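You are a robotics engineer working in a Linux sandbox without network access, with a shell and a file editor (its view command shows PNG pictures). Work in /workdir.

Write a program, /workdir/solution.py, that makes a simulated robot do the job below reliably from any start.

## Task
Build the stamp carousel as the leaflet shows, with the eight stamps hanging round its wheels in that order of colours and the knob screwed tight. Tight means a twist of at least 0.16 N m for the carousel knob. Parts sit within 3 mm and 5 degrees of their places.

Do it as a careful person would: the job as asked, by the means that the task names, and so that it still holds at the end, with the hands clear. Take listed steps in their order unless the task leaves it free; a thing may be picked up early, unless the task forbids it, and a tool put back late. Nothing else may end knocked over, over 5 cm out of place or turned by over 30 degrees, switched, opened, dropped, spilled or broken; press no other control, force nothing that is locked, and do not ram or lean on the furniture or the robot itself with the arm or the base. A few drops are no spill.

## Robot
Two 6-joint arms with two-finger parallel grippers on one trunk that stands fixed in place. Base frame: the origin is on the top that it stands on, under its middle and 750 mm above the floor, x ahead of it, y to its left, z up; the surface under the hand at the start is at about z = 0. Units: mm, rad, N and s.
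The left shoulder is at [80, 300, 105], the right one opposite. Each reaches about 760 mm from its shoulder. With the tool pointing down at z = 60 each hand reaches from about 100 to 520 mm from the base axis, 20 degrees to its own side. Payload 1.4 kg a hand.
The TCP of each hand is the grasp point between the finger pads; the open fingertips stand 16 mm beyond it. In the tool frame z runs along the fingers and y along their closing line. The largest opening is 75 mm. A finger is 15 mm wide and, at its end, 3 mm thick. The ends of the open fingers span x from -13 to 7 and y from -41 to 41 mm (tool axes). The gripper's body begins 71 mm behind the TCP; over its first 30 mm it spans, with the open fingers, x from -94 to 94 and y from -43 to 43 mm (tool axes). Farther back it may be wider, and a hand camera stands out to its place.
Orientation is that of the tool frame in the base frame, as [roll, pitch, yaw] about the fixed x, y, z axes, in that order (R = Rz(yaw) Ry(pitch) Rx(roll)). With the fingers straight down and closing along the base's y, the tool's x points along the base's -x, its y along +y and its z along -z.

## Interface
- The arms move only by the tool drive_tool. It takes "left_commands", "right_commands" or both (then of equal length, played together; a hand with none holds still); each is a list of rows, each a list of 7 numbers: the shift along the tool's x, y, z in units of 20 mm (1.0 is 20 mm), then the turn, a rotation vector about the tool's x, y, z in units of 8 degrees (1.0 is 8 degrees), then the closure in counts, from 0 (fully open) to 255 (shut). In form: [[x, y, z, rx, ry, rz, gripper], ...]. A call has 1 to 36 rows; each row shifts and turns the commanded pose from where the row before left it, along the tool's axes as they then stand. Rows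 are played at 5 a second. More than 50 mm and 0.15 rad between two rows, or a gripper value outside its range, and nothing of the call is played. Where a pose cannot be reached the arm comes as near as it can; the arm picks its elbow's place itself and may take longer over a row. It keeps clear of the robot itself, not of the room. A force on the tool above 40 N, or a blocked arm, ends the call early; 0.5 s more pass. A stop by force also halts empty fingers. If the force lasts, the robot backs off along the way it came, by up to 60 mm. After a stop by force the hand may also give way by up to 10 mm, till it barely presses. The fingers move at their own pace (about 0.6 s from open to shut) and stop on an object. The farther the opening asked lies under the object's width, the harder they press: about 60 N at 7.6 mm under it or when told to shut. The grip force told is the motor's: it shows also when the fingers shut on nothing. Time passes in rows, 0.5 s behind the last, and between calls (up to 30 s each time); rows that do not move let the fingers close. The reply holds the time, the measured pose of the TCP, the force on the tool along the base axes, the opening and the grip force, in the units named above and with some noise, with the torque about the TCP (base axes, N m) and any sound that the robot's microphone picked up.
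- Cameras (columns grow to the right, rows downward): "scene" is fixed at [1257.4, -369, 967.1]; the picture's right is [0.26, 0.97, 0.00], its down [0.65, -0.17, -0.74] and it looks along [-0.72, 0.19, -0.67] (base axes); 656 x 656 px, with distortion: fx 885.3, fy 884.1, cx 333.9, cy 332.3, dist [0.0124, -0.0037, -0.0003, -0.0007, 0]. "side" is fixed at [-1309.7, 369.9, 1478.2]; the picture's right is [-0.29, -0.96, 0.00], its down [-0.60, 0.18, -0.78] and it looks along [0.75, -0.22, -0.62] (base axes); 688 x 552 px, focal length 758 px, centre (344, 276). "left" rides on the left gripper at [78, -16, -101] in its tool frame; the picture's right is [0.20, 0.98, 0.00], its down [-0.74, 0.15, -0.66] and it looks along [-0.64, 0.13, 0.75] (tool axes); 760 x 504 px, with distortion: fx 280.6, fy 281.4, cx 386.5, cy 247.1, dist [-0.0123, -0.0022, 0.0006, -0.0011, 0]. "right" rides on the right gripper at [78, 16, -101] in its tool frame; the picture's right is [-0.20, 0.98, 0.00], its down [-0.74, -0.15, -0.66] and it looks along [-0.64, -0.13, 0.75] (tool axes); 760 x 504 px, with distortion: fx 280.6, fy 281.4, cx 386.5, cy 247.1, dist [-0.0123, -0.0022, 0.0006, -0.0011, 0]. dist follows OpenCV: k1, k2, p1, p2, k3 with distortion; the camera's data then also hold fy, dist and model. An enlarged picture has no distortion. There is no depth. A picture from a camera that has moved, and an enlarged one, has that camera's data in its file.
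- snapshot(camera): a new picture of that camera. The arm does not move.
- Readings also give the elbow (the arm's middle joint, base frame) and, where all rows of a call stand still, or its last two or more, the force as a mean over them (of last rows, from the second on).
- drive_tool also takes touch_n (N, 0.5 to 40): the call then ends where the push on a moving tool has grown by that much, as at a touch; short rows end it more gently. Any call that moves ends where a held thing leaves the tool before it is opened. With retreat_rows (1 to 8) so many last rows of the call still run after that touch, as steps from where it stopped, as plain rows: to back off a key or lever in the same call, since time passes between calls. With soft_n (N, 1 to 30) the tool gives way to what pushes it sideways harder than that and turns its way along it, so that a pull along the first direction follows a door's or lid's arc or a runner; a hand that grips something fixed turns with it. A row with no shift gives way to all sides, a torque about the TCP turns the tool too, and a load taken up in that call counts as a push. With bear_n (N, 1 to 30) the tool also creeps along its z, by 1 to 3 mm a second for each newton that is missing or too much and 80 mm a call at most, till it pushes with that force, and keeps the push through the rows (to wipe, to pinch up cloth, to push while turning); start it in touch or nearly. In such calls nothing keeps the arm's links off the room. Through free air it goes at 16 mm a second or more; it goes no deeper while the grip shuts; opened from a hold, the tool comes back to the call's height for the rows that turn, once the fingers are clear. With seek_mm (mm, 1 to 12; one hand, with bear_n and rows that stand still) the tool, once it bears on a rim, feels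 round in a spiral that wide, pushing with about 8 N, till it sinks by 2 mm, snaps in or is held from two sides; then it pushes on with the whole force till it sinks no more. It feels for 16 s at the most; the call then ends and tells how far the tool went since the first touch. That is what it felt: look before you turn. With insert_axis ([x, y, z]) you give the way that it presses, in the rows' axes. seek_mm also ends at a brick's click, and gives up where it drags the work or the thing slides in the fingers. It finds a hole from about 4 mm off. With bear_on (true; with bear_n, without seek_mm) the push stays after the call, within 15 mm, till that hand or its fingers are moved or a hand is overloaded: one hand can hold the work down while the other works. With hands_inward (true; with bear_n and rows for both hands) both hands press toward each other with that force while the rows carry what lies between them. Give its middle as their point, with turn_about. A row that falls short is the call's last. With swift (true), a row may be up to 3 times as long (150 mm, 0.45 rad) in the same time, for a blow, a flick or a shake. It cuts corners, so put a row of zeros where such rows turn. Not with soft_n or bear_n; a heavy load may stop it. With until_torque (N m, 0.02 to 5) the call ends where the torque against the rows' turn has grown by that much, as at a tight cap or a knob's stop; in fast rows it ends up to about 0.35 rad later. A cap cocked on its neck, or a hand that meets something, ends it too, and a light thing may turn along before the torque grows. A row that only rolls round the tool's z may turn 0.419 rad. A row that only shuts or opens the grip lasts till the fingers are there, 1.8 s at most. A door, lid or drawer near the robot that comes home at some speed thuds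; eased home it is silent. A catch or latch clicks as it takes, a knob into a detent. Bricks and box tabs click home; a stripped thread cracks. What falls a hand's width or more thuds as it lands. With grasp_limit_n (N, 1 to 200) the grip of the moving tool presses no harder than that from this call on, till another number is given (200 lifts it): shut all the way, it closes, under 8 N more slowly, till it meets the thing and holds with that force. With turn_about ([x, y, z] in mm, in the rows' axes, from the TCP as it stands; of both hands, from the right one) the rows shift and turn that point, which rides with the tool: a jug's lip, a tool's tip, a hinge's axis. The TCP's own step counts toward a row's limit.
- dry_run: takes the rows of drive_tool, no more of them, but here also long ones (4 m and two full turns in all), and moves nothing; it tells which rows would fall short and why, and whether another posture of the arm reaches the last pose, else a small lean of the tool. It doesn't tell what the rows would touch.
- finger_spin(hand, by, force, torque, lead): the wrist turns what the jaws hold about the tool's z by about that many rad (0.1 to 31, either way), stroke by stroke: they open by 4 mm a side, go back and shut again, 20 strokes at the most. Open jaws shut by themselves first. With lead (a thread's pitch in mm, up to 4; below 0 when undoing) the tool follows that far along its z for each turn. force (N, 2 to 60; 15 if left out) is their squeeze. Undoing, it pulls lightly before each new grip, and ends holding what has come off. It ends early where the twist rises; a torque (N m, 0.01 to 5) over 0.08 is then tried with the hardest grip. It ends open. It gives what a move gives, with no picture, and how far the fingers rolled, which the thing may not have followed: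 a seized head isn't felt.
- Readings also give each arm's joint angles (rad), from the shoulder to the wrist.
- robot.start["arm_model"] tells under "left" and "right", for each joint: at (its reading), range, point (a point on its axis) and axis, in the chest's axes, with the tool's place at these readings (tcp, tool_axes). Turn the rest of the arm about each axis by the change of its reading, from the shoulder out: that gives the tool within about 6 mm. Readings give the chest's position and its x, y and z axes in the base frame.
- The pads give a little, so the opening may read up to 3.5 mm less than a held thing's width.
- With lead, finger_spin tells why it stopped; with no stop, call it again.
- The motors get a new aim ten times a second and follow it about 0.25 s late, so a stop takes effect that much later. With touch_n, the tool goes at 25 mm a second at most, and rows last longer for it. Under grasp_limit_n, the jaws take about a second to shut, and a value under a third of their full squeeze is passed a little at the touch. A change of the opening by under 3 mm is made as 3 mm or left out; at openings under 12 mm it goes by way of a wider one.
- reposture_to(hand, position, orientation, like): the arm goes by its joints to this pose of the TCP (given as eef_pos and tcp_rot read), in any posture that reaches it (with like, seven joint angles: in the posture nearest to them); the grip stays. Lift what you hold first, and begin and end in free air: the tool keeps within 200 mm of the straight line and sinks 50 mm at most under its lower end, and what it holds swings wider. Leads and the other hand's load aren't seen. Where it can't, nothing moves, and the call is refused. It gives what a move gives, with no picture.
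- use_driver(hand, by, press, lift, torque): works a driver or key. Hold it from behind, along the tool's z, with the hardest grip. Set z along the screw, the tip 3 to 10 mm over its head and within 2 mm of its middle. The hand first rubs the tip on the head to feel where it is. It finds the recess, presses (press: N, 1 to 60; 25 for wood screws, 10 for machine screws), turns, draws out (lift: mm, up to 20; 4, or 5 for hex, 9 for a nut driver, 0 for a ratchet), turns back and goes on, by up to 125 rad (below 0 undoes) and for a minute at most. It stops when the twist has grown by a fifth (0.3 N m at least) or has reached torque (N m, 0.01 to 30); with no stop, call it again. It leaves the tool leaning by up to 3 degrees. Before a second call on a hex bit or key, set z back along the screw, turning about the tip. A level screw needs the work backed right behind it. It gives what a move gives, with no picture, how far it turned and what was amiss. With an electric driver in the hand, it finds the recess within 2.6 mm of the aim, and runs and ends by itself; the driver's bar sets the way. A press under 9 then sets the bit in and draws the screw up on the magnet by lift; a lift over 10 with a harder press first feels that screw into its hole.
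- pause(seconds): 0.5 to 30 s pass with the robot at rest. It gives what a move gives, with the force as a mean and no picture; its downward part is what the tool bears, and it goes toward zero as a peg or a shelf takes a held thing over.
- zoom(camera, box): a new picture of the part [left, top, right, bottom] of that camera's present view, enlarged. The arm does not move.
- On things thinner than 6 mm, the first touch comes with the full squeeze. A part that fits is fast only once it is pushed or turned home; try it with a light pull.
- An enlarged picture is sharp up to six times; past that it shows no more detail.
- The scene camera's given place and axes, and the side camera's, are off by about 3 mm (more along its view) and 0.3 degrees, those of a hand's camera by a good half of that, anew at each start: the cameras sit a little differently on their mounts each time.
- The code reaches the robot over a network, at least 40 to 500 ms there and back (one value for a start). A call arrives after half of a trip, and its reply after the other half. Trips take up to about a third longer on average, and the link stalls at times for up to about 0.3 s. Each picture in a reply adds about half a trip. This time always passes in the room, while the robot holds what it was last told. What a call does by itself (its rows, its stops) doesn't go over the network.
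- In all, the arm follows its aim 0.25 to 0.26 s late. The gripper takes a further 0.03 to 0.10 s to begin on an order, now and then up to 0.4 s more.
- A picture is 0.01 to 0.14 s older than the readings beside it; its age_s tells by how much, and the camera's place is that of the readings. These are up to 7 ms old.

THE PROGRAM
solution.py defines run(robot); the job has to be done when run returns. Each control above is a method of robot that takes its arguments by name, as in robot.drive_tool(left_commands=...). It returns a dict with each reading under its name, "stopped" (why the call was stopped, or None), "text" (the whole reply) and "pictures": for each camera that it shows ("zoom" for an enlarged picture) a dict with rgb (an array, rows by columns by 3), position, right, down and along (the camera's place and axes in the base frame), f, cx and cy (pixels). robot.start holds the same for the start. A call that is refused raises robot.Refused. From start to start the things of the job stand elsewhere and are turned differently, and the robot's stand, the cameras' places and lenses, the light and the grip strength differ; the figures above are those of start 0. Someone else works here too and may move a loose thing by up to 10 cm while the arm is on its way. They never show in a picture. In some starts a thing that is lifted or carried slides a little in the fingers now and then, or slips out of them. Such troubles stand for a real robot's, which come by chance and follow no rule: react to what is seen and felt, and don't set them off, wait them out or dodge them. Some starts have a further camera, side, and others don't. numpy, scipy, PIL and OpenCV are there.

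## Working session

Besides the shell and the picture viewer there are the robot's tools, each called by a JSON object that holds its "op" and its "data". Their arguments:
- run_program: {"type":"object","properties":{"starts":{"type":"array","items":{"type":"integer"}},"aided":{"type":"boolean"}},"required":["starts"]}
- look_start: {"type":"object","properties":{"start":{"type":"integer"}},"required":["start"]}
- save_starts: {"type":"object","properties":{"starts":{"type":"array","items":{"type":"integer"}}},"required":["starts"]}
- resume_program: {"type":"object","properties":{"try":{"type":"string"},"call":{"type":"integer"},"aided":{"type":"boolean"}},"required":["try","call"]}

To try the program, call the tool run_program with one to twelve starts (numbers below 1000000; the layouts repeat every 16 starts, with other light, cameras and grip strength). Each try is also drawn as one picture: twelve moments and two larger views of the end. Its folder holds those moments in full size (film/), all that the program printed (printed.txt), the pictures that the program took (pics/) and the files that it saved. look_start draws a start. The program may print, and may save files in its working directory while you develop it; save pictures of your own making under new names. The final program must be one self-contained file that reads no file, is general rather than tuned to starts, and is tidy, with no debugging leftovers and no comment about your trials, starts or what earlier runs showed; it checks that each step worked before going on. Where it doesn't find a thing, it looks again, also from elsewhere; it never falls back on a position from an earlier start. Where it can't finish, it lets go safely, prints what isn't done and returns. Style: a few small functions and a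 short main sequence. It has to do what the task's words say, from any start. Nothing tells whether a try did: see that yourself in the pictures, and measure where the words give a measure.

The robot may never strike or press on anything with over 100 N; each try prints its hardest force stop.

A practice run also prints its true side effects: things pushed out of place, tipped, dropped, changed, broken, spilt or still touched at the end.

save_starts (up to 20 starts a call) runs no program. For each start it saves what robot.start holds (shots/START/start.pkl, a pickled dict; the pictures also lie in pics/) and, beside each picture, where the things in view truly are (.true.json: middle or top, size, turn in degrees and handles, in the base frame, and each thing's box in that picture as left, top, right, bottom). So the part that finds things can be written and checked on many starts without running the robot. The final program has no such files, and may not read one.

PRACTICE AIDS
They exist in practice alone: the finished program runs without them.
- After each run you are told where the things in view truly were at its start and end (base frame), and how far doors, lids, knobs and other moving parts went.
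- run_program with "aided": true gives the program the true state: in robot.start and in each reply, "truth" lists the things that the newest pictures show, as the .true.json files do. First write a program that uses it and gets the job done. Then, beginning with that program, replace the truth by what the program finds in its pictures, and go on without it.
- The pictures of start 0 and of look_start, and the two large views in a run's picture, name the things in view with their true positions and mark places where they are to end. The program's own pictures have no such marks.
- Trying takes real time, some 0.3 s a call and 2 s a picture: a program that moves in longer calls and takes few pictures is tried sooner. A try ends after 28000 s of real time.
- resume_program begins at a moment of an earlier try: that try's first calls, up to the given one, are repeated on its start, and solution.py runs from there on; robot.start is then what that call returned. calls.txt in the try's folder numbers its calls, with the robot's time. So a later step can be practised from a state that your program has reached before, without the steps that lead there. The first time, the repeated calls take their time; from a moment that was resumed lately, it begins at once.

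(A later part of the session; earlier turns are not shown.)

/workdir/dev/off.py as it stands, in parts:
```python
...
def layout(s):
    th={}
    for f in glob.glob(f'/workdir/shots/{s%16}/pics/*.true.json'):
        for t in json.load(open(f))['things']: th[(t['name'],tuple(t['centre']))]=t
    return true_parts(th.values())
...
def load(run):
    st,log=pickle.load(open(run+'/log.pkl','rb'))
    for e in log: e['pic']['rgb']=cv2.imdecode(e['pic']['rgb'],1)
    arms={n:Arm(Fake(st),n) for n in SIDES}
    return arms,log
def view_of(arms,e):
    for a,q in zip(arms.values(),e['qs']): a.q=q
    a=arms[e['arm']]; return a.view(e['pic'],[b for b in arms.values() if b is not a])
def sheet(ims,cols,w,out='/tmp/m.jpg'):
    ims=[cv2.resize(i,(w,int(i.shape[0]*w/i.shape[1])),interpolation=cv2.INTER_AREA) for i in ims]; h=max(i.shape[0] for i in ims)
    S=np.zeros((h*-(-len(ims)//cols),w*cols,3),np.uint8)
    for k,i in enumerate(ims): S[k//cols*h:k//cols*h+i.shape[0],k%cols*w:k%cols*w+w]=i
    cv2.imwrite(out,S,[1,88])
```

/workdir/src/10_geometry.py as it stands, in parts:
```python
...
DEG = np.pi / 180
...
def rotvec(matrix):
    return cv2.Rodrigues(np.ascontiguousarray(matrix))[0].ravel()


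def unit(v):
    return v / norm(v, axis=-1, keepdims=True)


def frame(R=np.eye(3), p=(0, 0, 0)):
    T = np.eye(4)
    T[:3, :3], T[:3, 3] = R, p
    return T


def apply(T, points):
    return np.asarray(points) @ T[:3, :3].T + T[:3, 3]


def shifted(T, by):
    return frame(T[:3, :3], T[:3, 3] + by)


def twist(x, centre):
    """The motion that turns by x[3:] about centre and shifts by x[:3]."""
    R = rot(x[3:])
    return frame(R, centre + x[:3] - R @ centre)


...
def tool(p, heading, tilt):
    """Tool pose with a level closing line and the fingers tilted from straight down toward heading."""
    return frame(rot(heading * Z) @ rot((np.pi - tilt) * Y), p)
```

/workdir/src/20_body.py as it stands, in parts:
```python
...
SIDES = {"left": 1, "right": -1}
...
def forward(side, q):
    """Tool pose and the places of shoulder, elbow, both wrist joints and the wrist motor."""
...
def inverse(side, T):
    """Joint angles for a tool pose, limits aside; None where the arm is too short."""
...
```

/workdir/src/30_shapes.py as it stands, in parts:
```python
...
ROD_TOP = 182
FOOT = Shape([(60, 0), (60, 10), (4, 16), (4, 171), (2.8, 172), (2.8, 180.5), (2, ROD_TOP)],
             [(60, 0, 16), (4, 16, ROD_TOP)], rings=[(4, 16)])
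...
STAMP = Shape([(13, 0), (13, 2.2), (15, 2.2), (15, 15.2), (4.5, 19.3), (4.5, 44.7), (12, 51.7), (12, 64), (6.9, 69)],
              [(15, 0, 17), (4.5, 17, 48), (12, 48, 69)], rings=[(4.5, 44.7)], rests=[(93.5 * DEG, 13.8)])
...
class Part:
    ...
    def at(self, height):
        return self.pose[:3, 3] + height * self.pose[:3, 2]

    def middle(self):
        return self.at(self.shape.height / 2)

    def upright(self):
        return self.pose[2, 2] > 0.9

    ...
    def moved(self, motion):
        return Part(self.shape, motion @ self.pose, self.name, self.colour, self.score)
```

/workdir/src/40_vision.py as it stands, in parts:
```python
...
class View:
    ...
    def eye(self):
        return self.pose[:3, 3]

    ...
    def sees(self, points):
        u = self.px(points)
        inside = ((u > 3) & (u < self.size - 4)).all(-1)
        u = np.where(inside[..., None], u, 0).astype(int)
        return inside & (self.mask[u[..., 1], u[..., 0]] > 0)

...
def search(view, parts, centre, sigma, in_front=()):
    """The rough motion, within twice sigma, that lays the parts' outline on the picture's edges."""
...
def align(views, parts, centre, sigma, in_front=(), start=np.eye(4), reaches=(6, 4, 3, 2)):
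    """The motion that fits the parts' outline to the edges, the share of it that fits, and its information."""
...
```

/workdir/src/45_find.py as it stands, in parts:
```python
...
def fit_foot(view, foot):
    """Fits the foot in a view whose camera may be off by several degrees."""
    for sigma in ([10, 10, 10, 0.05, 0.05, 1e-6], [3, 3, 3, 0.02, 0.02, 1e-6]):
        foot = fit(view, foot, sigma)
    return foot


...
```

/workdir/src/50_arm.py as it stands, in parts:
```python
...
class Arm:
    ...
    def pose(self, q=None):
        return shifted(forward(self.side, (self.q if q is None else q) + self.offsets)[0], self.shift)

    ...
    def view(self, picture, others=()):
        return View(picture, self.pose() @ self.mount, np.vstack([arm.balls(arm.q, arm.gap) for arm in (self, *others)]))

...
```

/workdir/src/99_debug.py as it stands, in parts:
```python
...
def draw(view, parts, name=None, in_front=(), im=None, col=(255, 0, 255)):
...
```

```bash
cd /workdir && cat src/45_find.py src/50_arm.py src/99_debug.py dev/off.py dev/collect.py dev/t1.py
```

```text
# ---------------------------------------------------------------- finding things

STEP, TILE = 4, 15
GRID = np.stack(np.meshgrid(np.arange(-60, 780, STEP), np.arange(-570, 570, STEP), [4], indexing="ij"), -1)[:, :, 0]


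def resting(shape, rest, place, yaw):
    """A part at rest on a surface at the place; yaw is where its top points if it lies."""
    R = rot(yaw * Z) @ rot(rest[0] * Y)
    return Part(shape, frame(R, place + rest[1] * Z - shape.height / 2 * R[:, 2]))


def darkness(view, points):
    """From 0 to 1: how black the picture is at the points."""
    grey = cv2.blur(view.rgb.max(2), (3, 3))
    x, y = np.moveaxis(view.px(points).clip(0, view.size - 1).astype(int), -1, 0)
    return np.clip(2.6 - 4 * grey[y, x] / np.percentile(grey, 65), 0, 1)


def scan(view, shape, rest, blur=2.5):
    """For each place of GRID: how well the shape at rest fits there (NaN if out of view), and at which yaw."""
    lying = abs(np.sin(rest[0])) > 0.5
    yaws = np.arange(0, 180 if shape is TUBE else 360, 15) * DEG if lying else [0.0]
    middles = GRID + rest[1] * Z
    seen = view.sees(middles) & (norm(middles - view.eye(), axis=2) < 750)
    fits, turns = np.full(seen.shape, np.nan), np.zeros(seen.shape)
    for i, j in product(*(range(0, n, TILE) for n in seen.shape)):
        tile = np.s_[i:i + TILE, j:j + TILE]
        places = middles[tile][seen[tile]]
        if len(places):
            centre, scores = places.mean(0), []
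            for yaw in yaws:
                R = rot(yaw * Z) @ rot(rest[0] * Y)
                points, tangents = shape.sketch((view.eye() - centre) @ R)
                scores.append(view.scores(centre + points @ R.T, tangents @ R.T, (places - centre)[:, None], blur))
            fits[tile][seen[tile]], turns[tile][seen[tile]] = np.max(scores, 0), np.take(yaws, np.argmax(scores, 0))
    if shape is not STAMP:
        fits *= 0.3 + 0.7 * darkness(view, GRID + (10 if shape is FOOT else rest[1] + 3) * Z)
    return fits, turns


def peaks(fits, count):
    fits = np.nan_to_num(fits)
    cells = np.argwhere((fits == maximum_filter(fits, 7)) & (fits > 0.05))
    return sorted(map(tuple, cells), key=lambda c: -fits[c])[:count]


def fit(view, part, sigma, in_front=()):
    """The part moved onto its outline in the view, with the share of the outline that fits as its score."""
    rough = search(view, [part], part.middle(), sigma, in_front)
    motion, share, _ = align([view], [part], part.middle(), sigma, in_front, rough)
    found = part.moved(motion)
    found.score = share
    return found


def fit_foot(view, foot):
    """Fits the foot in a view whose camera may be off by several degrees."""
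    for sigma in ([10, 10, 10, 0.05, 0.05, 1e-6], [3, 3, 3, 0.02, 0.02, 1e-6]):
        foot = fit(view, foot, sigma)
    return foot


def find_foot(view):
    """The best fit of the foot anywhere in a view that is not calibrated yet."""
    told, guesses = view.pose, []
    for error in np.arange(-7.5, 8, 2.5) * DEG:
        view.pose = told @ frame(rot(error * X))
        fits = scan(view, FOOT, FOOT.rests[0], 3)[0]
        guesses += [(fits[c], resting(FOOT, FOOT.rests[0], GRID[c], 0).moved(told @ inv(view.pose))) for c in peaks(fits, 2)]
    view.pose = told
    found = [fit_foot(view, foot) for _, foot in sorted(guesses, key=lambda g: -g[0])[:6]]
    return max(found, key=lambda foot: foot.score * darkness(view, foot.at(10) + 30 * np.array([X, Y, -X, -Y])).mean(), default=None)
# ---------------------------------------------------------------- moving an arm

OPEN = 75


class Arm:
    """One arm. Its poses are true ones: the readings corrected by joint offsets and a shift of the base."""

    def __init__(self, robot, name):
        self.robot, self.name, self.side = robot, name, SIDES[name]
        self.offsets, self.shift = np.zeros(6), np.zeros(3)
        self.lens = robot.start["pictures"][name]
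        self.read(robot.start)
        self.told_mount = self.mount = inv(forward(self.side, self.q)[0]) @ camera_pose(self.lens)
        self.aim, self.goal, self.opening = self.q, self.pose(), OPEN
        self.held = None        # the part in the fingers, with its pose in the tool frame

    def read(self, reply):
        roll, pitch, yaw = reply[self.name + "_tcp_rot"]
        self.q = inverse(self.side, frame(rot(yaw * Z) @ rot(pitch * Y) @ rot(roll * X), reply[self.name + "_eef_pos"]))
        self.gap, self.reply = reply[self.name + "_finger_gap"], reply

    def pose(self, q=None):
        return shifted(forward(self.side, (self.q if q is None else q) + self.offsets)[0], self.shift)

    def joints(self, pose, margin=0.0):
        """The joint readings for a pose, or None where it is out of reach."""
        q = inverse(self.side, shifted(pose, -self.shift))
        if q is not None and (q - self.offsets > LOW + margin).all() and (q - self.offsets < HIGH - margin).all():
            return q - self.offsets

    def balls(self, q, gap):
        """The hand's balls, fingers first, then the links'."""
        T, joints = forward(self.side, q + self.offsets)
        return np.vstack([placed(T, hand_balls(self.side, gap)), link_balls(joints)]) + [*self.shift, 0]

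    def play(self, path, **options):
        """Sends the commanded joints along the path; tells whether the arm went all the way."""
        poses = [forward(self.side, q)[0] for q in [self.aim, *path]]
        steps = [inv(a) @ b for a, b in zip(poses, poses[1:])]
        closure = 255 * (1 - self.opening / OPEN)
        rows = [[*(s[:3, 3] / 20).tolist(), *(rotvec(s[:3, :3]) / (8 * DEG)).tolist(), float(closure)] for s in steps]
        for i in range(0, len(rows), 36):
            self.read(self.robot.drive_tool(**{self.name + "_commands": rows[i:i + 36]}, **options))
            self.aim = path[min(i + 36, len(path)) - 1]
            if self.reply["stopped"] or abs(self.aim - self.q).max() > 0.1:
                debug("stopped", self.name, self.reply["stopped"], (self.aim - self.q) / DEG)  # DEBUG
                self.aim, self.goal = self.q, self.pose()
                return False
        return True

    def swing(self, *stops):
        """Moves by the joints through the given postures."""
        path = []
        for a, b in zip([self.aim, *stops], stops):
            poses = [self.pose(q) for q in np.linspace(a, b, 9)]
            steps = [inv(s) @ t for s, t in zip(poses, poses[1:])]
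            rows = 8 * max(max(norm(s[:3, 3]) / 28, norm(rotvec(s[:3, :3])) / 0.12) for s in steps)
            path += list(np.linspace(a, b, int(rows) + 2)[1:])
        self.goal = self.pose(stops[-1])
        return self.play([*path[:-1], (path[-1] + path[-2]) / 2 if len(path) > 1 else path[0], path[-1]])

    def glide(self, goal, gain=(0, 0, 0), step=10, **options):
        """Moves straight to the goal, making up for that share of the way by which the arm missed the last one."""
        start = self.pose(self.aim)
        lead = start[:3, 3] - self.goal[:3, 3] + np.multiply(gain, self.goal[:3, 3] - self.pose()[:3, 3])
        end = shifted(goal, lead.clip(-14, 14))
        n = int(max(norm(end[:3, 3] - start[:3, 3]) / step, norm(rotvec((inv(start) @ end)[:3, :3])) / 0.11)) + 1
        path = [self.joints(between(start, end, t), -0.04) for t in np.arange(1, n + 1) / n]
        if any(q is None for q in path):
            raise Trouble("a straight move is out of reach")
        self.goal = goal
        return self.play(path, **options)

    def grip(self, opening, force=None):
        self.opening = opening
        self.play([self.aim], **({"grasp_limit_n": force} if force else {}))

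    def zoom(self, box):
        picture = self.robot.zoom(camera=self.name, box=[float(v) for v in box])["pictures"]["zoom"]
        self.q = inverse(self.side, camera_pose(picture) @ inv(self.told_mount))
        return picture

    def view(self, picture, others=()):
        return View(picture, self.pose() @ self.mount, np.vstack([arm.balls(arm.q, arm.gap) for arm in (self, *others)]))

    def look(self, points=None, others=()):
        """A view enlarged to hold the points, or the whole picture."""
        size = np.array(self.lens["rgb"].shape[1::-1], float)
        low, high = np.zeros(2), size
        if points is not None:
            local = apply(inv(self.pose() @ self.mount), points)
            u = (self.lens["f"] * local[:, :2] / np.maximum(local[:, 2:], 10) + [self.lens["cx"], self.lens["cy"]]).clip(0, size)
            span = size * np.clip((np.ptp(u, axis=0) / size).max(), 1 / 5, 1)
            low = ((u.min(0) + u.max(0) - span) / 2).clip(0, size - span)
            high = low + span
        return self.view(self.zoom([*low, *high]), others)

    def panorama(self, others=()):
        """The half of the picture that the hand leaves free, enlarged twice."""
        height, width = self.lens["rgb"].shape[:2]
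        first, second = (self.zoom([x, 0, x + width / 2, height / 2]) for x in (0, width / 2))
        debug("tiles", first["rgb"].shape, first["f"], first["cx"], first["cy"], second["cx"], second["cy"], quiet=True)  # DEBUG
        return self.view({**first, "rgb": np.hstack([first["rgb"], second["rgb"]])}, others)
import pickle, time, os
np.set_printoptions(precision=2, suppress=True, linewidth=170)
_LOG = []


def debug(*a, quiet=False):
    with open("debug.txt", "a") as f:
        print(*[round(float(x), 2) if isinstance(x, (float, np.floating)) else x for x in a], file=f)


def draw(view, parts, name=None, in_front=(), im=None, col=(255, 0, 255)):
    if im is None:
        im = view.rgb[..., ::-1].copy()
        im[view.mask == 0] = im[view.mask == 0] * 0.8 + [40, 0, 0]
    if parts:
        for u in view.px(view.outline(parts, in_front)[0]):
            cv2.circle(im, tuple(int(x * 16) for x in u), 12, col, -1, cv2.LINE_AA, 4)
    if name:
        os.makedirs("dbg", exist_ok=True)
        _LOG.append(name)
        cv2.imwrite(f"dbg/{len(_LOG):03d}_{name.replace(' ', '_')}.jpg", im)
    return im
import sys,glob,json,os
os.environ['OMP_NUM_THREADS']=os.environ['OPENBLAS_NUM_THREADS']='1'
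for f in sorted(glob.glob('/workdir/src/*.py')): exec(compile(open(f).read(),f,'exec'))
cv2.setNumThreads(1)
NAMES=dict(void='black',draft='yellow',checked='green',shipped='blue',urgent='red',export='purple',received='white',filed='orange')
def true_parts(things):
    out=[]
    for t in things:
        n=t['name']; sh={'carousel foot':FOOT,'spacer tube':TUBE,'large stamp wheel':LARGE_WHEEL,'small stamp wheel':SMALL_WHEEL,'carousel knob':KNOB}.get(n,STAMP if n.endswith('stamp') else None)
        if sh is None: continue
        R=rot((t['yaw']-90*bool(sh.slots))*DEG*Z)@rot(t['tilt']*DEG*X)
        out.append(Part(sh,frame(R,t['centre']-R[:,2]*sh.height/2),NAMES.get(n.split()[0],n)))
    return out
def layout(s):
    th={}
    for f in glob.glob(f'/workdir/shots/{s%16}/pics/*.true.json'):
        for t in json.load(open(f))['things']: th[(t['name'],tuple(t['centre']))]=t
    return true_parts(th.values())
class Fake:
    def __init__(s,st): s.start=st
def load(run):
    st,log=pickle.load(open(run+'/log.pkl','rb'))
    for e in log: e['pic']['rgb']=cv2.imdecode(e['pic']['rgb'],1)
    arms={n:Arm(Fake(st),n) for n in SIDES}
    return arms,log
def view_of(arms,e):
    for a,q in zip(arms.values(),e['qs']): a.q=q
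    a=arms[e['arm']]; return a.view(e['pic'],[b for b in arms.values() if b is not a])
def sheet(ims,cols,w,out='/tmp/m.jpg'):
    ims=[cv2.resize(i,(w,int(i.shape[0]*w/i.shape[1])),interpolation=cv2.INTER_AREA) for i in ims]; h=max(i.shape[0] for i in ims)
    S=np.zeros((h*-(-len(ims)//cols),w*cols,3),np.uint8)
    for k,i in enumerate(ims): S[k//cols*h:k//cols*h+i.shape[0],k%cols*w:k%cols*w+w]=i
    cv2.imwrite(out,S,[1,88])
SURVEY = np.array([[-71,-31,107,80,16,95],[2,-35,103,82,0,76],[5,-31,106,81,-12,-49],[30,-10,100,83,-12,-50],[52,-14,121,76,62,-74],[22,-41,127,74,53,-109]])*DEG
HOME=np.array([-35,-25,95,82,0,0])*DEG
def mirrored(q,side): return q*[side,1,1,1,side,side]
def run(robot):
    arms=[Arm(robot,n) for n in SIDES]; log=[]
    foot=np.array([t['centre'] for t in robot.start['truth'] if t['name']=='carousel foot'][0])*[1,1,0]
    def keep(a,tag,pic): log.append(dict(tag=tag,arm=a.name,pic={**pic,'rgb':cv2.imencode('.png',pic['rgb'])[1]},qs=[b.q for b in arms]))
    for a in arms:
        h=mirrored(HOME,a.side); a.swing(np.r_[a.q[0],h[1:]],h)
    for a in arms:
        h=mirrored(HOME,a.side)
        keep(a,'home',a.zoom([0,0,760,504]))
        b=bearing(foot-shoulder_axis(a.side))
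        for d,back,z in ((-35,150,235),(0,100,235),(35,150,235)):
            for tilt in range(22,60,2):
                q=a.joints(tool(foot-back*level(b+d*DEG)+z*Z,b+d*DEG,tilt*DEG),0.03)
                if q is not None: break
            a.swing(q); keep(a,'cal',a.zoom([130,0,630,331])); debug(a.name,d,tilt)
        a.swing(h)
        for i,q in enumerate(SURVEY):
            q=mirrored(q,a.side)
            if i<2: a.swing(np.r_[h[0],q[1]*.8,h[2:4],q[4:]],q)
            else: a.swing(q)
            first,second=(a.zoom([x,0,x+380,252]) for x in (0,380))

            keep(a,'survey',{**first,'rgb':np.hstack([first['rgb'],second['rgb']])})
        a.swing(h)
    st={k:v for k,v in robot.start.items() if k!='pictures'}; st['pictures']={k:robot.start['pictures'][k] for k in SIDES}
    pickle.dump((st,log),open('log.pkl','wb'))
from off import *
ims=[];out={}
for run in sorted(glob.glob('../runs/01[12]*/log.pkl')):
    run=run[:-8]; arms,log=load(run); P=layout(int(run.split('start')[1])); F=[p for p in P if p.shape is FOOT][0]
    t=time.time(); s=''; out[run]=[]
    for e in log:
        if e['tag']=='survey' : continue
        v=view_of(arms,e); f=find_foot(v)
        s+=f" {f.score:.2f}/{norm(f.middle()-F.middle()):3.0f}"; out[run].append((e['arm'],e['qs'],apply(inv(v.pose),[f.at(0),f.at(182)]),f.score))
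        if e['tag']=='home' or f.score<.5: ims.append(draw(v,[f])[:400])
    print(run[8:],s,round(time.time()-t))
pickle.dump(out,open('/tmp/feet.pkl','wb'))
sheet(ims,5,390)
```

```bash
cd /workdir/dev && ls /tmp/*.pkl; cat > t2.py <<'E'
from off import *
out=pickle.load(open('/tmp/feet.pkl','rb'))
for run,obs in out.items():
    arms,log=load(run); P=layout(int(run.split('start')[1])); F=[p for p in P if p.shape is FOOT][0]
    obs=[o for o in obs if o[3]>.7]
    def setx(x):
        for a,v in zip(arms.values(),x[2:].reshape(2,15)):
            a.offsets,a.shift,a.mount=v[:6],v[6:9],a.told_mount@twist(v[9:],np.zeros(3))
    sig=np.r_[np.array([.5,.5,.5,4,2,2])*DEG,[30]*3,[2]*3,[.2*DEG]*3]
    def res(x,split=False):
        setx(x); r=[]
        for n,qs,pts,sc in obs:
            a=arms[n]; q=qs[n=='right']
            r.append((apply(a.pose(q)@a.mount,pts)-[[*x[:2],0],[*x[:2],182]]).ravel())
        if split: return np.array(r)
        g=[]
        for a in arms.values():
            T=tool([300,300*a.side,130],0,0); q=inverse(a.side,T); g.append((a.pose(q)[:3,3]-T[:3,3])/4)
        return np.r_[np.ravel(r)/.8,(x[2:].reshape(2,15)/sig).ravel(),np.ravel(g)]
    s=least_squares(res,np.r_[300,0,np.zeros(30)],x_scale=np.r_[1,1,sig,sig])
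    r=res(s.x,True)
    print(run[8:],'foot err',s.x[:2]-F.pose[:2,3],F.pose[2,3],'rms',r.std(0),'max',abs(r).max().round(1))
    for v in s.x[2:].reshape(2,15): print('   ',v[:6]/DEG,v[6:9],v[9:12],v[12:]/DEG)
E
timeout 300 python3 t2.py
```

```text
/tmp/feet.pkl
011_start0 foot err [1.02 0.01] 0.0 rms [0.37 0.44 0.46 0.59 1.01 0.46] max 1.8
    [-0.16  0.4  -0.55 -3.06 -0.83 -1.06] [-17.45   3.15   4.9 ] [ 0.28 -2.13 -2.23] [ 0.16 -0.09 -0.08]
    [-0.24  0.59 -0.27 -0.56 -1.88 -1.95] [-1.34 -6.91 -1.78] [ 3.85 -0.91 -1.42] [-0.05  0.13 -0.03]
012_start1178 foot err [1.36 7.1 ] 1.4210854715202004e-14 rms [0.77 0.44 0.45 0.63 0.55 0.45] max 1.3
    [ 0.05 -0.21 -0.28 -0.3  -1.31  4.61] [-5.6   0.07 -0.78] [-0.52 -0.41 -2.18] [-0.04  0.05  0.14]
    [-0.58  1.49 -0.09 -0.76  0.85 -3.08] [-0.85 -0.29  3.79] [-0.04 -1.73 -1.3 ] [-0.15  0.17  0.08]
012_start1404 foot err [2.72 2.23] 0.0 rms [0.88 0.86 1.09 0.54 0.81 1.09] max 2.2
    [ 0.02  0.82 -0.2  -6.83 -1.15 -0.14] [-30.05   2.94   6.07] [1.86 0.57 0.26] [ 0.06 -0.05 -0.08]
    [-0.12  1.4  -0.63  1.95 -0.72 -1.58] [ 5.38 -6.59 -0.74] [0.33 0.57 3.73] [-0.17  0.07  0.02]
012_start161 foot err [ 2.34 -4.95] 0.0 rms [0.51 0.45 0.67 0.26 0.65 0.66] max 1.3
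    [ 0.17  1.47 -0.2  -1.78  0.97 -0.37] [-7.69  9.46  6.76] [1.03 0.2  0.76] [-0.04 -0.02 -0.04]
    [ 0.01 -0.01 -0.19  0.14  1.18 -3.59] [-1.34 -1.13 -1.12] [-1.74  0.05 -1.03] [-0.07 -0.09 -0.1 ]
012_start1630 foot err [2.34 1.38] 0.0 rms [0.68 0.44 0.55 0.47 0.7  0.55] max 1.4
    [ 0.11  0.63 -0.03  0.16  0.99  0.51] [0.89 5.04 1.41] [0.48 0.25 0.44] [0.04 0.01 0.01]
    [ 0.    0.54 -0.72 -3.06  0.28 -2.13] [-16.52  -0.65   0.75] [-0.8   0.97  0.06] [-0.04  0.08  0.06]
012_start1743 foot err [ 2.26 -4.69] 0.0 rms [0.59 0.55 0.84 0.57 1.14 0.84] max 2.1
    [ 0.01  1.   -0.53 -1.55 -0.55  4.78] [-9.66  0.4   2.04] [2.05 2.34 4.35] [-0.09 -0.04 -0.03]
    [-0.1   0.22 -0.36 -0.91 -0.96 -0.89] [-4.83 -7.24  0.43] [ 0.35 -0.3   0.76] [-0.09  0.01 -0.02]
012_start274 foot err [ 3.55 -2.91] 0.0 rms [0.66 0.8  0.75 0.74 1.18 0.75] max 2.1
    [ 0.14  0.98 -0.6   0.96 -0.43 -0.76] [1.32 4.28 1.06] [-0.04  1.36  2.74] [-0.04 -0.02 -0.01]
    [-0.1   0.37 -0.83  1.21  0.75 -2.85] [ 1.18 -0.85 -2.38] [ 0.39 -0.28 -1.03] [-0.06  0.1   0.02]
012_start726 foot err [ 4.1  -3.64] 0.0 rms [0.37 0.45 0.45 0.3  1.01 0.45] max 1.8
    [-0.    1.19 -0.49 -3.42  0.05 -1.5 ] [-17.43   5.68   5.9 ] [1.38 2.37 4.06] [-0.05 -0.06 -0.11]
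    [-0.13  0.07 -0.22  2.03  0.55  2.51] [ 8.12 -4.21 -1.8 ] [ 0.8   0.5  -0.14] [-0.01 -0.02 -0.01]
012_start839 foot err [ 3.83 -1.8 ] 0.0 rms [0.58 0.47 0.73 0.4  0.7  0.73] max 1.3
    [ 0.09  0.83 -0.22  2.18  2.39  0.77] [ 8.18 13.38  2.26] [0.57 0.36 0.26] [-0.07 -0.04 -0.02]
    [ 0.    0.65 -0.28  0.16  1.08 -0.98] [-1.29 -3.73  0.47] [-1.73 -0.17 -0.27] [-0.12 -0.01  0.01]
012_start952 foot err [ 2.7  -0.28] 0.0 rms [0.6  0.6  0.68 0.41 0.8  0.68] max 1.5
    [ 0.06  0.13  0.05  1.14 -0.31  2.99] [4.63 0.56 0.28] [-1.01 -1.   -2.56] [ 0.16 -0.04  0.04]
    [-0.09  0.6  -0.7  -2.85 -0.49  1.89] [-14.76  -6.32   0.53] [-0.94  1.92  2.58] [-0.15 -0.11 -0.05]
```

```bash
cd /workdir/dev && python3 - <<'E'
import json,glob
th={}
for f in glob.glob('/workdir/shots/0/pics/*.true.json'):
    for t in json.load(open(f))['things']: th[(t['name'],tuple(t['centre']))]=t
for t in th.values(): print({k:v for k,v in t.items() if k!='box'})
E
```

```text
{'name': 'carousel foot', 'centre': [353.0, -38.0, 91.0], 'size': [120.0, 120.0, 182.0], 'yaw': -147.0, 'tilt': 0, 'foot_top_z': [0.0, 182.0]}
{'name': 'spacer tube', 'centre': [177.0, -24.0, 36.0], 'size': [18.0, 18.0, 55.0], 'yaw': -154.0, 'tilt': 0, 'foot_top_z': [8.0, 63.0]}
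{'name': 'large stamp wheel', 'centre': [253.0, 201.0, 19.0], 'size': [140.0, 139.0, 22.0], 'yaw': -135.0, 'tilt': 0, 'foot_top_z': [8.0, 30.0]}
{'name': 'urgent stamp', 'centre': [462.0, -249.0, 43.0], 'size': [30.0, 30.0, 69.0], 'yaw': -43.0, 'tilt': 0, 'foot_top_z': [8.0, 77.0]}
{'name': 'shipped stamp', 'centre': [136.0, 45.0, 43.0], 'size': [30.0, 30.0, 69.0], 'yaw': 147.0, 'tilt': 0, 'foot_top_z': [8.0, 77.0]}
{'name': 'checked stamp', 'centre': [466.0, -341.0, 43.0], 'size': [30.0, 30.0, 69.0], 'yaw': -43.0, 'tilt': 0, 'foot_top_z': [8.0, 77.0]}
{'name': 'draft stamp', 'centre': [178.0, 85.0, 43.0], 'size': [30.0, 30.0, 69.0], 'yaw': 43.0, 'tilt': 0, 'foot_top_z': [8.0, 77.0]}
{'name': 'void stamp', 'centre': [51.0, -68.0, 14.0], 'size': [30.0, 30.0, 69.0], 'yaw': -56.0, 'tilt': 94, 'foot_top_z': [-9.0, 36.0]}
{'name': 'spacer tube', 'centre': [636.0, -227.0, 36.0], 'size': [18.0, 18.0, 55.0], 'yaw': 31.0, 'tilt': 0, 'foot_top_z': [8.0, 63.0]}
{'name': 'small stamp wheel', 'centre': [571.0, -123.0, 19.0], 'size': [112.0, 111.0, 22.0], 'yaw': 132.0, 'tilt': 0, 'foot_top_z': [8.0, 30.0]}
{'name': 'filed stamp', 'centre': [141.0, -47.0, 43.0], 'size': [30.0, 30.0, 69.0], 'yaw': -38.0, 'tilt': 0, 'foot_top_z': [8.0, 77.0]}
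{'name': 'received stamp', 'centre': [418.0, -297.0, 43.0], 'size': [30.0, 30.0, 69.0], 'yaw': -43.0, 'tilt': 0, 'foot_top_z': [8.0, 77.0]}
{'name': 'export stamp', 'centre': [510.0, -293.0, 43.0], 'size': [30.0, 30.0, 69.0], 'yaw': -43.0, 'tilt': 0, 'foot_top_z': [8.0, 77.0]}
{'name': 'carousel knob', 'centre': [620.0, -268.0, 20.0], 'size': [28.0, 28.0, 24.0], 'yaw': 60.0, 'tilt': 0, 'foot_top_z': [8.0, 32.0]}
{'name': 'tape roll', 'centre': [403.0, 382.0, 24.0], 'size': [92.0, 88.0, 48.0], 'yaw': -135.0, 'tilt': 0, 'foot_top_z': [0.0, 48.0]}
{'name': 'right stamp board', 'centre': [541.0, -260.0, 12.0], 'size': [200.0, 300.0, 23.0], 'yaw': -43.0, 'tilt': 0, 'foot_top_z': [0.0, 23.0]}
```

```bash
cd /workdir/dev && cat > t3.py <<'E'
from off import *
ims=[]
for run in sorted(glob.glob('../runs/01[12]*/log.pkl')):
    run=run[:-8]; arms,log=load(run); P=layout(int(run.split('start')[1])); F=[p for p in P if p.shape is FOOT][0]
    best=None
    for e in log:
        v=view_of(arms,e); c=F.pose[:3,3]+unit(F.pose[:3,3])*240+[0,60,110]
        g=(v.rgb.min(2)>170).sum()*(1 if e['tag']=='survey' else .3)
        if e['tag']=='cal' and (best is None or g>best[0]): best=(g,v)
    ims.append(best[1].rgb[::-1,::-1,::-1][170:])
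sheet(ims,3,620)
E
timeout 300 python3 t3.py
```

```text
(no output)
```

View /tmp/m.jpg

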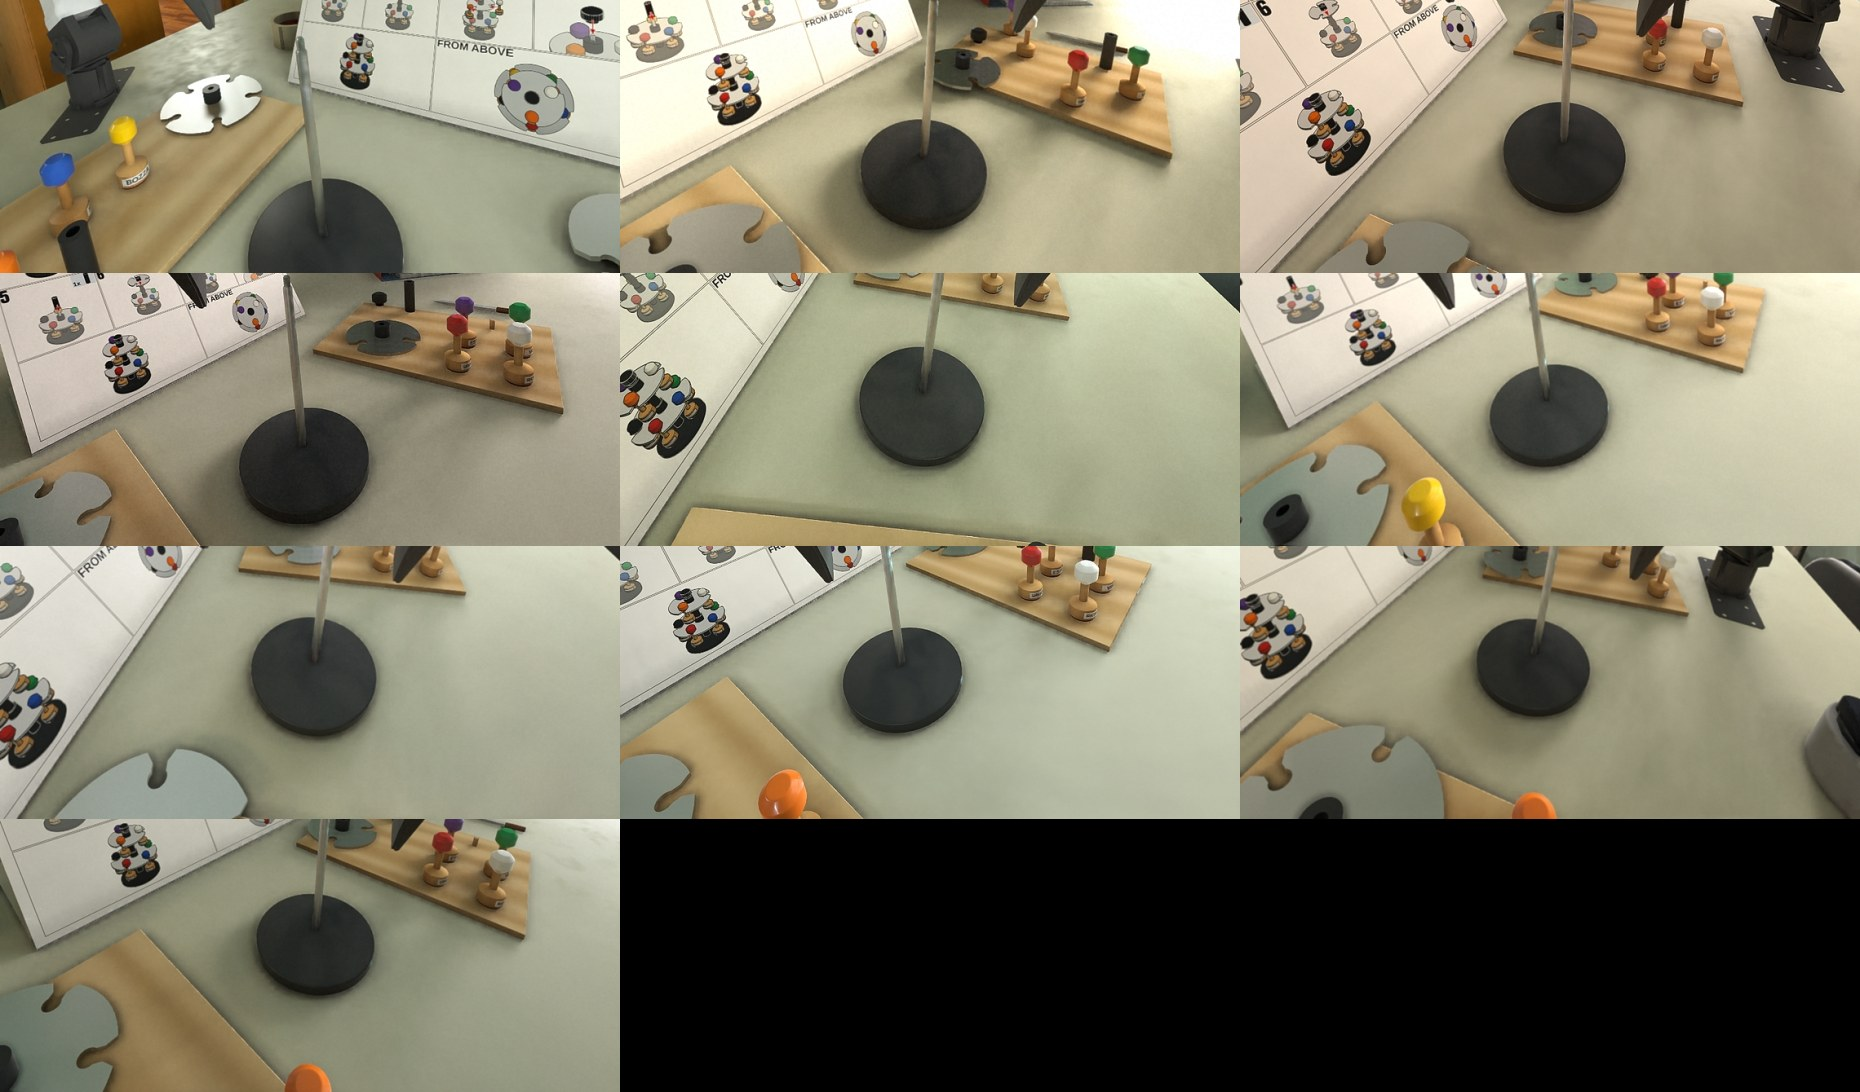

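```bash
cd /workdir && cat > src/55_calibrate.py <<'E'
# ---------------------------------------------------------------- calibration

# Expected size and spread of an arm's errors: joint offsets, shift of its base, shift and turn of its camera.
ERROR_MEAN = np.r_[np.array([0, 0.6, -0.4, 0, 0, 0]) * DEG, np.zeros(9)]
ERROR_SIGMA = np.r_[np.array([0.4, 0.5, 0.4, 4, 2, 2.5]) * DEG, [30] * 3, 1.5, 1.5, 2, [0.2 * DEG] * 3]


def sighting(arm, view, foot):
    return arm, arm.q, apply(inv(view.pose), [foot.at(0), foot.at(ROD_TOP)])


def calibrate(arms, sightings):
    """Sets the arms' errors so that all sightings of the rod show one upright rod on the table; returns its place."""
    def misfits(x):
        gauge = []
        for arm, error in zip(arms, x[2:].reshape(2, -1) * ERROR_SIGMA + ERROR_MEAN):
            arm.offsets, arm.shift, arm.mount = error[:6], error[6:9], arm.told_mount @ twist(error[9:], np.zeros(3))
            usual = tool([300, 300 * arm.side, 130], 0, 0)
            gauge += [*(arm.pose(inverse(arm.side, usual)) - usual)[:3, 3] / 4]
        rods = [apply(arm.pose(q) @ arm.mount, ends) - [[*x[:2], 0], [*x[:2], ROD_TOP]] for arm, q, ends in sightings]
        return np.r_[np.ravel(rods) / 0.8, x[2:], gauge]

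    x = least_squares(misfits, np.r_[300, np.zeros(31)]).x
    worst = abs(misfits(x)[:6 * len(sightings)]).reshape(-1, 6).max(1)
    debug("calibrated", x[:2], worst, *(arm.offsets / DEG for arm in arms))  # DEBUG
    if worst.max() > 5 and len(sightings) > 2:
        del sightings[worst.argmax()]
        return calibrate(arms, sightings)
    return np.array([*x[:2], 0])
E
cat >> dev/off.py <<'E'
def debug(*a,**k): pass
def calibrated(run):
    arms,log=load(run); obs=pickle.load(open('/tmp/feet.pkl','rb'))[run]
    place=calibrate(list(arms.values()),[(arms[n],qs[n=='right'],p) for n,qs,p,s in obs if s>.7])
    P=layout(int(run.split('start')[1])); F=[p for p in P if p.shape is FOOT][0]
    d=place-F.pose[:3,3]
    return [view_of(arms,e) for e in log if e['tag']=='survey'],[p.moved(frame(p=d)) for p in P]
RUNS=[r[:-8] for r in sorted(glob.glob('../runs/01[12]*/log.pkl'))]
E
cp /tmp/feet.pkl dev/feet.pkl; sed -i "s#'/tmp/feet.pkl','rb'#'/workdir/dev/feet.pkl','rb'#" dev/off.py
cd dev && cat > t4.py <<'E'
from off import *
views,P=calibrated(RUNS[0])
sheet([draw(v,P)[::-1,::-1] for v in views],2,1000)
E
timeout 300 python3 t4.py
```

```text
(no output)
```

View /tmp/m.jpg

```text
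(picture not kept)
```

```bash
cd /workdir/dev && cat > t5.py <<'E'
from off import *
allobs=pickle.load(open('feet.pkl','rb')); new={}
def errs(views,P):
    out=[]
    for v in views:
        e=[]
        for p in P:
            if p.shape is STAMP and v.sees(p.at(np.array([[0],[69]]))).all() and norm(p.middle()-v.eye())<450:
                f=fit(v,p,[5,5,5,1e-6,1e-6,1e-6])
                if f.score>.6: 
                    d=f.middle()-p.middle(); r=unit(p.middle()-v.eye()); e.append(norm(d-r*(d@r)))
        out.append(np.median(e) if e else 0)
    return np.array(out).round(0).astype(int)
for run in RUNS:
    arms,log=load(run); A=list(arms.values()); obs=allobs[run]
    S=[(arms[n],qs[n=='right'],p) for n,qs,p,s in obs if s>.7]
    P0=layout(int(run.split('start')[1])); F=[p for p in P0 if p.shape is FOOT][0]
    place=calibrate(A,S); sv=[e for e in log if e['tag']=='survey']
    print(run[8:]); print('  before',errs([view_of(arms,e) for e in sv],[p.moved(frame(p=place-F.pose[:3,3])) for p in P0]))
    new[run]=list(obs); sc=[]
    for e in sv:
        v=view_of(arms,e); foot=Part(FOOT,frame(p=place))
        if v.sees(foot.at(np.array([[0],[100]]))).all():
            f=fit_foot(v,foot); sc.append(f.score)
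            if f.score>.7: S.append(sighting(arms[e['arm']],v,f)); new[run].append((e['arm'],e['qs'],S[-1][2],f.score))
    n=len(S); place=calibrate(A,S)
    r=[norm(apply(a.pose(q)@a.mount,p)-[place,place+182*Z],axis=1).max() for a,q,p in S]
    print('  after ',errs([view_of(arms,e) for e in sv],[p.moved(frame(p=place-F.pose[:3,3])) for p in P0]),np.array(sc),n-len(S),np.array(r).round(1))
    print('   ',*(np.r_[a.offsets/DEG,(inv(a.told_mount)@a.mount)[:3,3]].round(1) for a in A))
pickle.dump(new,open('feet2.pkl','wb'))
E
timeout 550 python3 t5.py
```

```text
011_start0
  before [ 4  0  0  0  2  0  7  4  5  0 11  5]
  after  [3 0 0 0 1 0 2 3 2 0 4 3] [0.88 0.88 0.96 0.95] 0 [1.8 1.  0.9 2.4 1.4 1.6 1.1 2.4 2.5 0.8 1.8 1.9 1.2 0.9]
    [-0.2  0.3 -0.1 -3.4 -1.1 -1.   1.  -1.5 -2.9] [-0.2  0.2 -0.2 -0.2 -1.8 -1.7  2.4 -2.6 -2.3]
012_start1178
  before [ 0  4  5  5  0  2  0 15  0  0  0 17]
  after  [ 0  4  4  4  0  1  0 10  0  0  9  6] [0.92 0.9  0.97] 0 [1.  0.7 0.7 0.6 3.  1.6 1.7 2.1 1.  1.1 2.3]
    [-0.  -0.1 -0.4 -0.2 -1.2  5.  -0.9 -0.6 -2.5] [-0.3  1.2 -0.9  0.7  0.9 -2.4 -3.1 -3.1 -2.8]
012_start1404
  before [ 6  4  0  0  7  4  0  8 13  0  0  0]
  after  [5 4 0 0 2 2 8 5 5 0 3 0] [0.96 0.9  0.9  0.9 ] 0 [2.3 1.5 1.3 1.6 4.2 2.9 2.7 1.8 2.1 3.6 2.4 2.8]
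    [-0.1  0.4  0.5 -7.1 -1.4 -0.3  1.7 -0.2 -1.1] [-0.1  0.8 -0.5  2.6 -0.8 -0.2  1.1 -2.4  1.5]
012_start161
  before [11  0  0  0  0  0  9  3  7  0  5  3]
  after  [6 0 0 0 0 0 6 4 4 0 3 1] [0.92 0.87 0.95 0.93] 0 [3.5 1.8 1.6 2.5 1.3 1.2 0.9 0.8 2.6 2.8 1.2 1.4]
    [ 0.1  1.1 -0.1 -1.1  0.8 -1.6  1.6 -2.6 -1.5] [ 0.   0.  -0.1  0.1  1.1 -3.3 -0.4 -0.1 -1.6]
012_start1630
  before [7 0 0 0 0 8 7 4 8 0 9 3]
  after  [4 0 0 0 0 1 2 4 4 0 4 0] [0.94 0.89 0.92 0.91] 0 [1.6 1.8 1.1 1.1 2.6 1.7 1.6 0.9 1.4 1.8 1.7 1.9]
    [ 0.1  0.7 -0.1  0.3  1.1  0.2 -0.1 -1.6  0.6] [ 0.   0.1 -0.3 -3.   0.3 -1.6  0.  -0.2 -1.3]
012_start1743
  before [ 9  0  0  0 18 13 11  2  7  0  5  5]
  after  [4 0 0 0 3 3 5 3 3 0 2 4] [0.94 0.88 0.94 0.94] 0 [4.  1.7 2.4 2.4 2.  1.4 1.6 2.  1.9 2.1 1.2 1.7]
    [-0.1  0.7 -0.3 -1.1 -0.7  3.9  2.2 -0.6  2.7] [-0.1  0.2 -0.4 -0.8 -1.2 -0.4  2.7 -0.8  0.1]
012_start274
  before [10  0  0  0  0 10  9  3  7  0  6  5]
  after  [6 0 0 0 0 3 7 5 5 0 5 2] [0.82 0.92 0.78 0.89] 2 [3.1 2.2 1.  1.6 2.4 1.  1.  1.6 1.3 0.9]
    [ 0.1  0.7 -1.   1.5 -0.4 -1.2 -0.4 -1.3  2.6] [-0.   0.5 -1.   1.3  0.6 -2.9  1.5 -1.  -0.5]
012_start726
  before [ 8  0  0  0  0 10  6  3  6  0  5  4]
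  after  [4 0 0 0 0 2 4 4 4 0 3 1] [0.82 0.83 0.97 0.91] 1 [2.6 1.9 1.3 1.2 1.4 0.8 1.4 0.9 1.4 1.3 1.5]
    [ 0.   0.9 -1.  -2.7  0.1 -2.   1.  -0.6  4. ] [-0.1  0.2 -0.2  1.9  0.4  2.6  1.6 -0.2  0.2]
012_start839
  before [ 0 11  0  0 19  0 14  6 12  0 12  0]
  after  [ 0  7 10  0  0  0  6  5  7  0  6  0] [0.88 0.93 0.88 0.93] 0 [3.6 1.8 1.9 2.5 2.5 1.6 1.9 1.8 2.2 2.3 1.6 2.2]
    [ 0.   0.8 -0.2  2.7  2.4 -0.8 -0.8 -2.  -1.7] [ 0.   0.4 -0.2  0.4  1.  -0.3 -0.2 -1.3 -1.4]
012_start952
  before [ 4  0  0  0  5  4 11  3  8  0  7  2]
  after  [4 0 0 0 0 3 4 4 3 0 3 3] [0.86 0.89 0.94 0.93] 1 [1.1 0.8 0.7 2.8 1.8 1.9 2.  0.5 2.1 3. ]
    [-0.   0.7 -0.4  1.1 -0.2  2.9 -1.4 -0.8 -1.5] [-0.1  0.3 -0.3 -2.8 -0.6  2.7  1.3  0.7  0.8]
```

```bash
cd /workdir/dev && sed -i "s#feet.pkl','rb'#feet2.pkl','rb'#" off.py && cat > t6.py <<'E'
from off import *
data=[]
for run in RUNS:
    arms,log=load(run); obs=pickle.load(open('feet2.pkl','rb'))[run]
    place=calibrate(list(arms.values()),[(arms[n],qs[n=='right'],p) for n,qs,p,s in obs if s>.7])
    P0=layout(int(run.split('start')[1])); F=[p for p in P0 if p.shape is FOOT][0]; d=frame(p=place-F.pose[:3,3])
    P=[p.moved(d) for p in P0]; rows=[]
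    for e in log:
        v=view_of(arms,e); Q=[p for p in P if p.upright() and v.sees(p.middle()) and norm(p.middle()-v.eye())<520]
        if len(Q)<3: continue
        c=v.eye(); m=search(v,Q,c,[2,2,2,.012,.012,.012])
        m,share,info=align([v],Q,c,[5,5,5,.03,.03,.03],start=m,reaches=(8,6,4,3,2,2))
        if share>.55: rows.append((e['arm'],e['qs'][e['arm']=='right'],inv(d)@inv(m)@v.pose,info,share))
    data.append((run,{n:a.told_mount for n,a in arms.items()},rows)); print(run,len(rows),flush=True)
pickle.dump(data,open('cams.pkl','wb'))
E
timeout 550 python3 t6.py
cat > t7.py <<'E'
from off import *
data=pickle.load(open('cams.pkl','rb'))
def levers(side,q):
    f=lambda q:apply(forward(side,q)[0],[-40,0,-110])[2]
    return np.array([(f(q-1e-4*e)-f(q))/1e-4 for e in np.eye(6)])
units=[]
for run,mounts,rows in data:
    for n in SIDES:
        R=[(q,T,np.linalg.cholesky(inv(inv(info*.1+1e-6*np.eye(6))+np.diag([.3**2]*3+[(.05*DEG)**2]*3))).T,levers(SIDES[n],q)) for a,q,T,info,s in rows if a==n]
        units.append((SIDES[n],mounts[n],R))
def solve(u,k,full=False):
    side,M,R=u
    def res(x,raw=False):
        e=x*ERROR_SIGMA; out=[]
        for q,T,L,lv in R:
            C=shifted(forward(side,q+e[:6]+k[:6]*DEG*lv/100+k[6:]*DEG*np.tanh(lv/5))[0],e[6:9])@M@twist(e[9:],np.zeros(3))
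            r=np.r_[C[:3,3]-T[:3,3],rotvec(C[:3,:3]@T[:3,:3].T)]
            out.append(r if raw else L@r)
        return np.array(out) if raw else np.r_[np.ravel(out),x]
    x=np.zeros(15)
    for it in range(3):
        r=res(x); J=np.array([(res(x+1e-4*e)-r)/1e-4 for e in np.eye(15)]).T; x=x-np.linalg.lstsq(J,r,rcond=None)[0]
    return (x*ERROR_SIGMA,res(x,True)) if full else res(x)
for mask in ([0]*12,[0,1,1,1,1,1]+[0]*6,[0,1,1,1,1,1,0,0,0,1,1,1]):
    mask=np.array(mask,bool); k=np.zeros(12)
    def tot(v):
        k[mask]=v; return np.concatenate([solve(u,k) for u in units])
    v=np.zeros(mask.sum())
    for it in range(2 if mask.any() else 0):
        r=tot(v); J=np.array([(tot(v+1e-2*e)-r)/1e-2 for e in np.eye(len(v))]).T; v=v-np.linalg.lstsq(J,r,rcond=None)[0]
    r=tot(v); S=[solve(u,k,True) for u in units]; raw=np.vstack([s[1] for s in S]); E=np.array([s[0] for s in S])
    print(k,'chi',(r**2).sum(),len(r),'rms',np.median(abs(raw),0)*1.48*[1,1,1,57,57,57])
    print(' mean',E.mean(0)[:6]/DEG,E.mean(0)[9:12],'sd',E.std(0)[:6]/DEG,E.std(0)[9:12],E.std(0)[12:]/DEG,flush=True)
E
timeout 550 python3 t7.py
```

```text
../runs/011_start0 15
../runs/012_start1178 15
../runs/012_start1404 14
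../runs/012_start161 14
../runs/012_start1630 13
../runs/012_start1743 16
../runs/012_start274 16
../runs/012_start726 14
../runs/012_start839 13
../runs/012_start952 16
[0. 0. 0. 0. 0. 0. 0. 0. 0. 0. 0. 0.] chi 3389.514919538975 1176 rms [2.46 1.86 2.2  0.36 0.47 0.25]
 mean [-0.07 -0.1   0.17 -0.38 -0.02 -0.21] [ 0.32  0.31 -1.43] sd [0.35 0.27 0.34 2.48 1.05 2.23] [2.14 1.25 2.91] [0.2  0.17 0.22]
[ 0.    0.28  0.17 -0.32 -0.15 15.25  0.    0.    0.    0.    0.    0.  ] chi 2733.1063701605462 1176 rms [2.45 1.54 2.05 0.3  0.4  0.27]
 mean [-0.11 -0.87 -0.12 -0.27 -0.02 -0.24] [ 0.44  0.42 -1.89] sd [0.34 0.21 0.31 2.47 1.03 2.21] [2.28 1.36 2.57] [0.16 0.14 0.19]
[ 0.    0.29  0.31 -0.04 -1.68 -7.55  0.    0.    0.   -0.09  0.53  1.23] chi 2404.936939131929 1176 rms [1.9  1.44 1.92 0.27 0.32 0.26]
 mean [-0.07 -0.91 -0.01 -0.72  0.   -0.2 ] [ 0.34 -0.69  0.13] sd [0.39 0.18 0.29 2.47 1.03 2.22] [2.38 1.19 2.46] [0.14 0.13 0.18]
```

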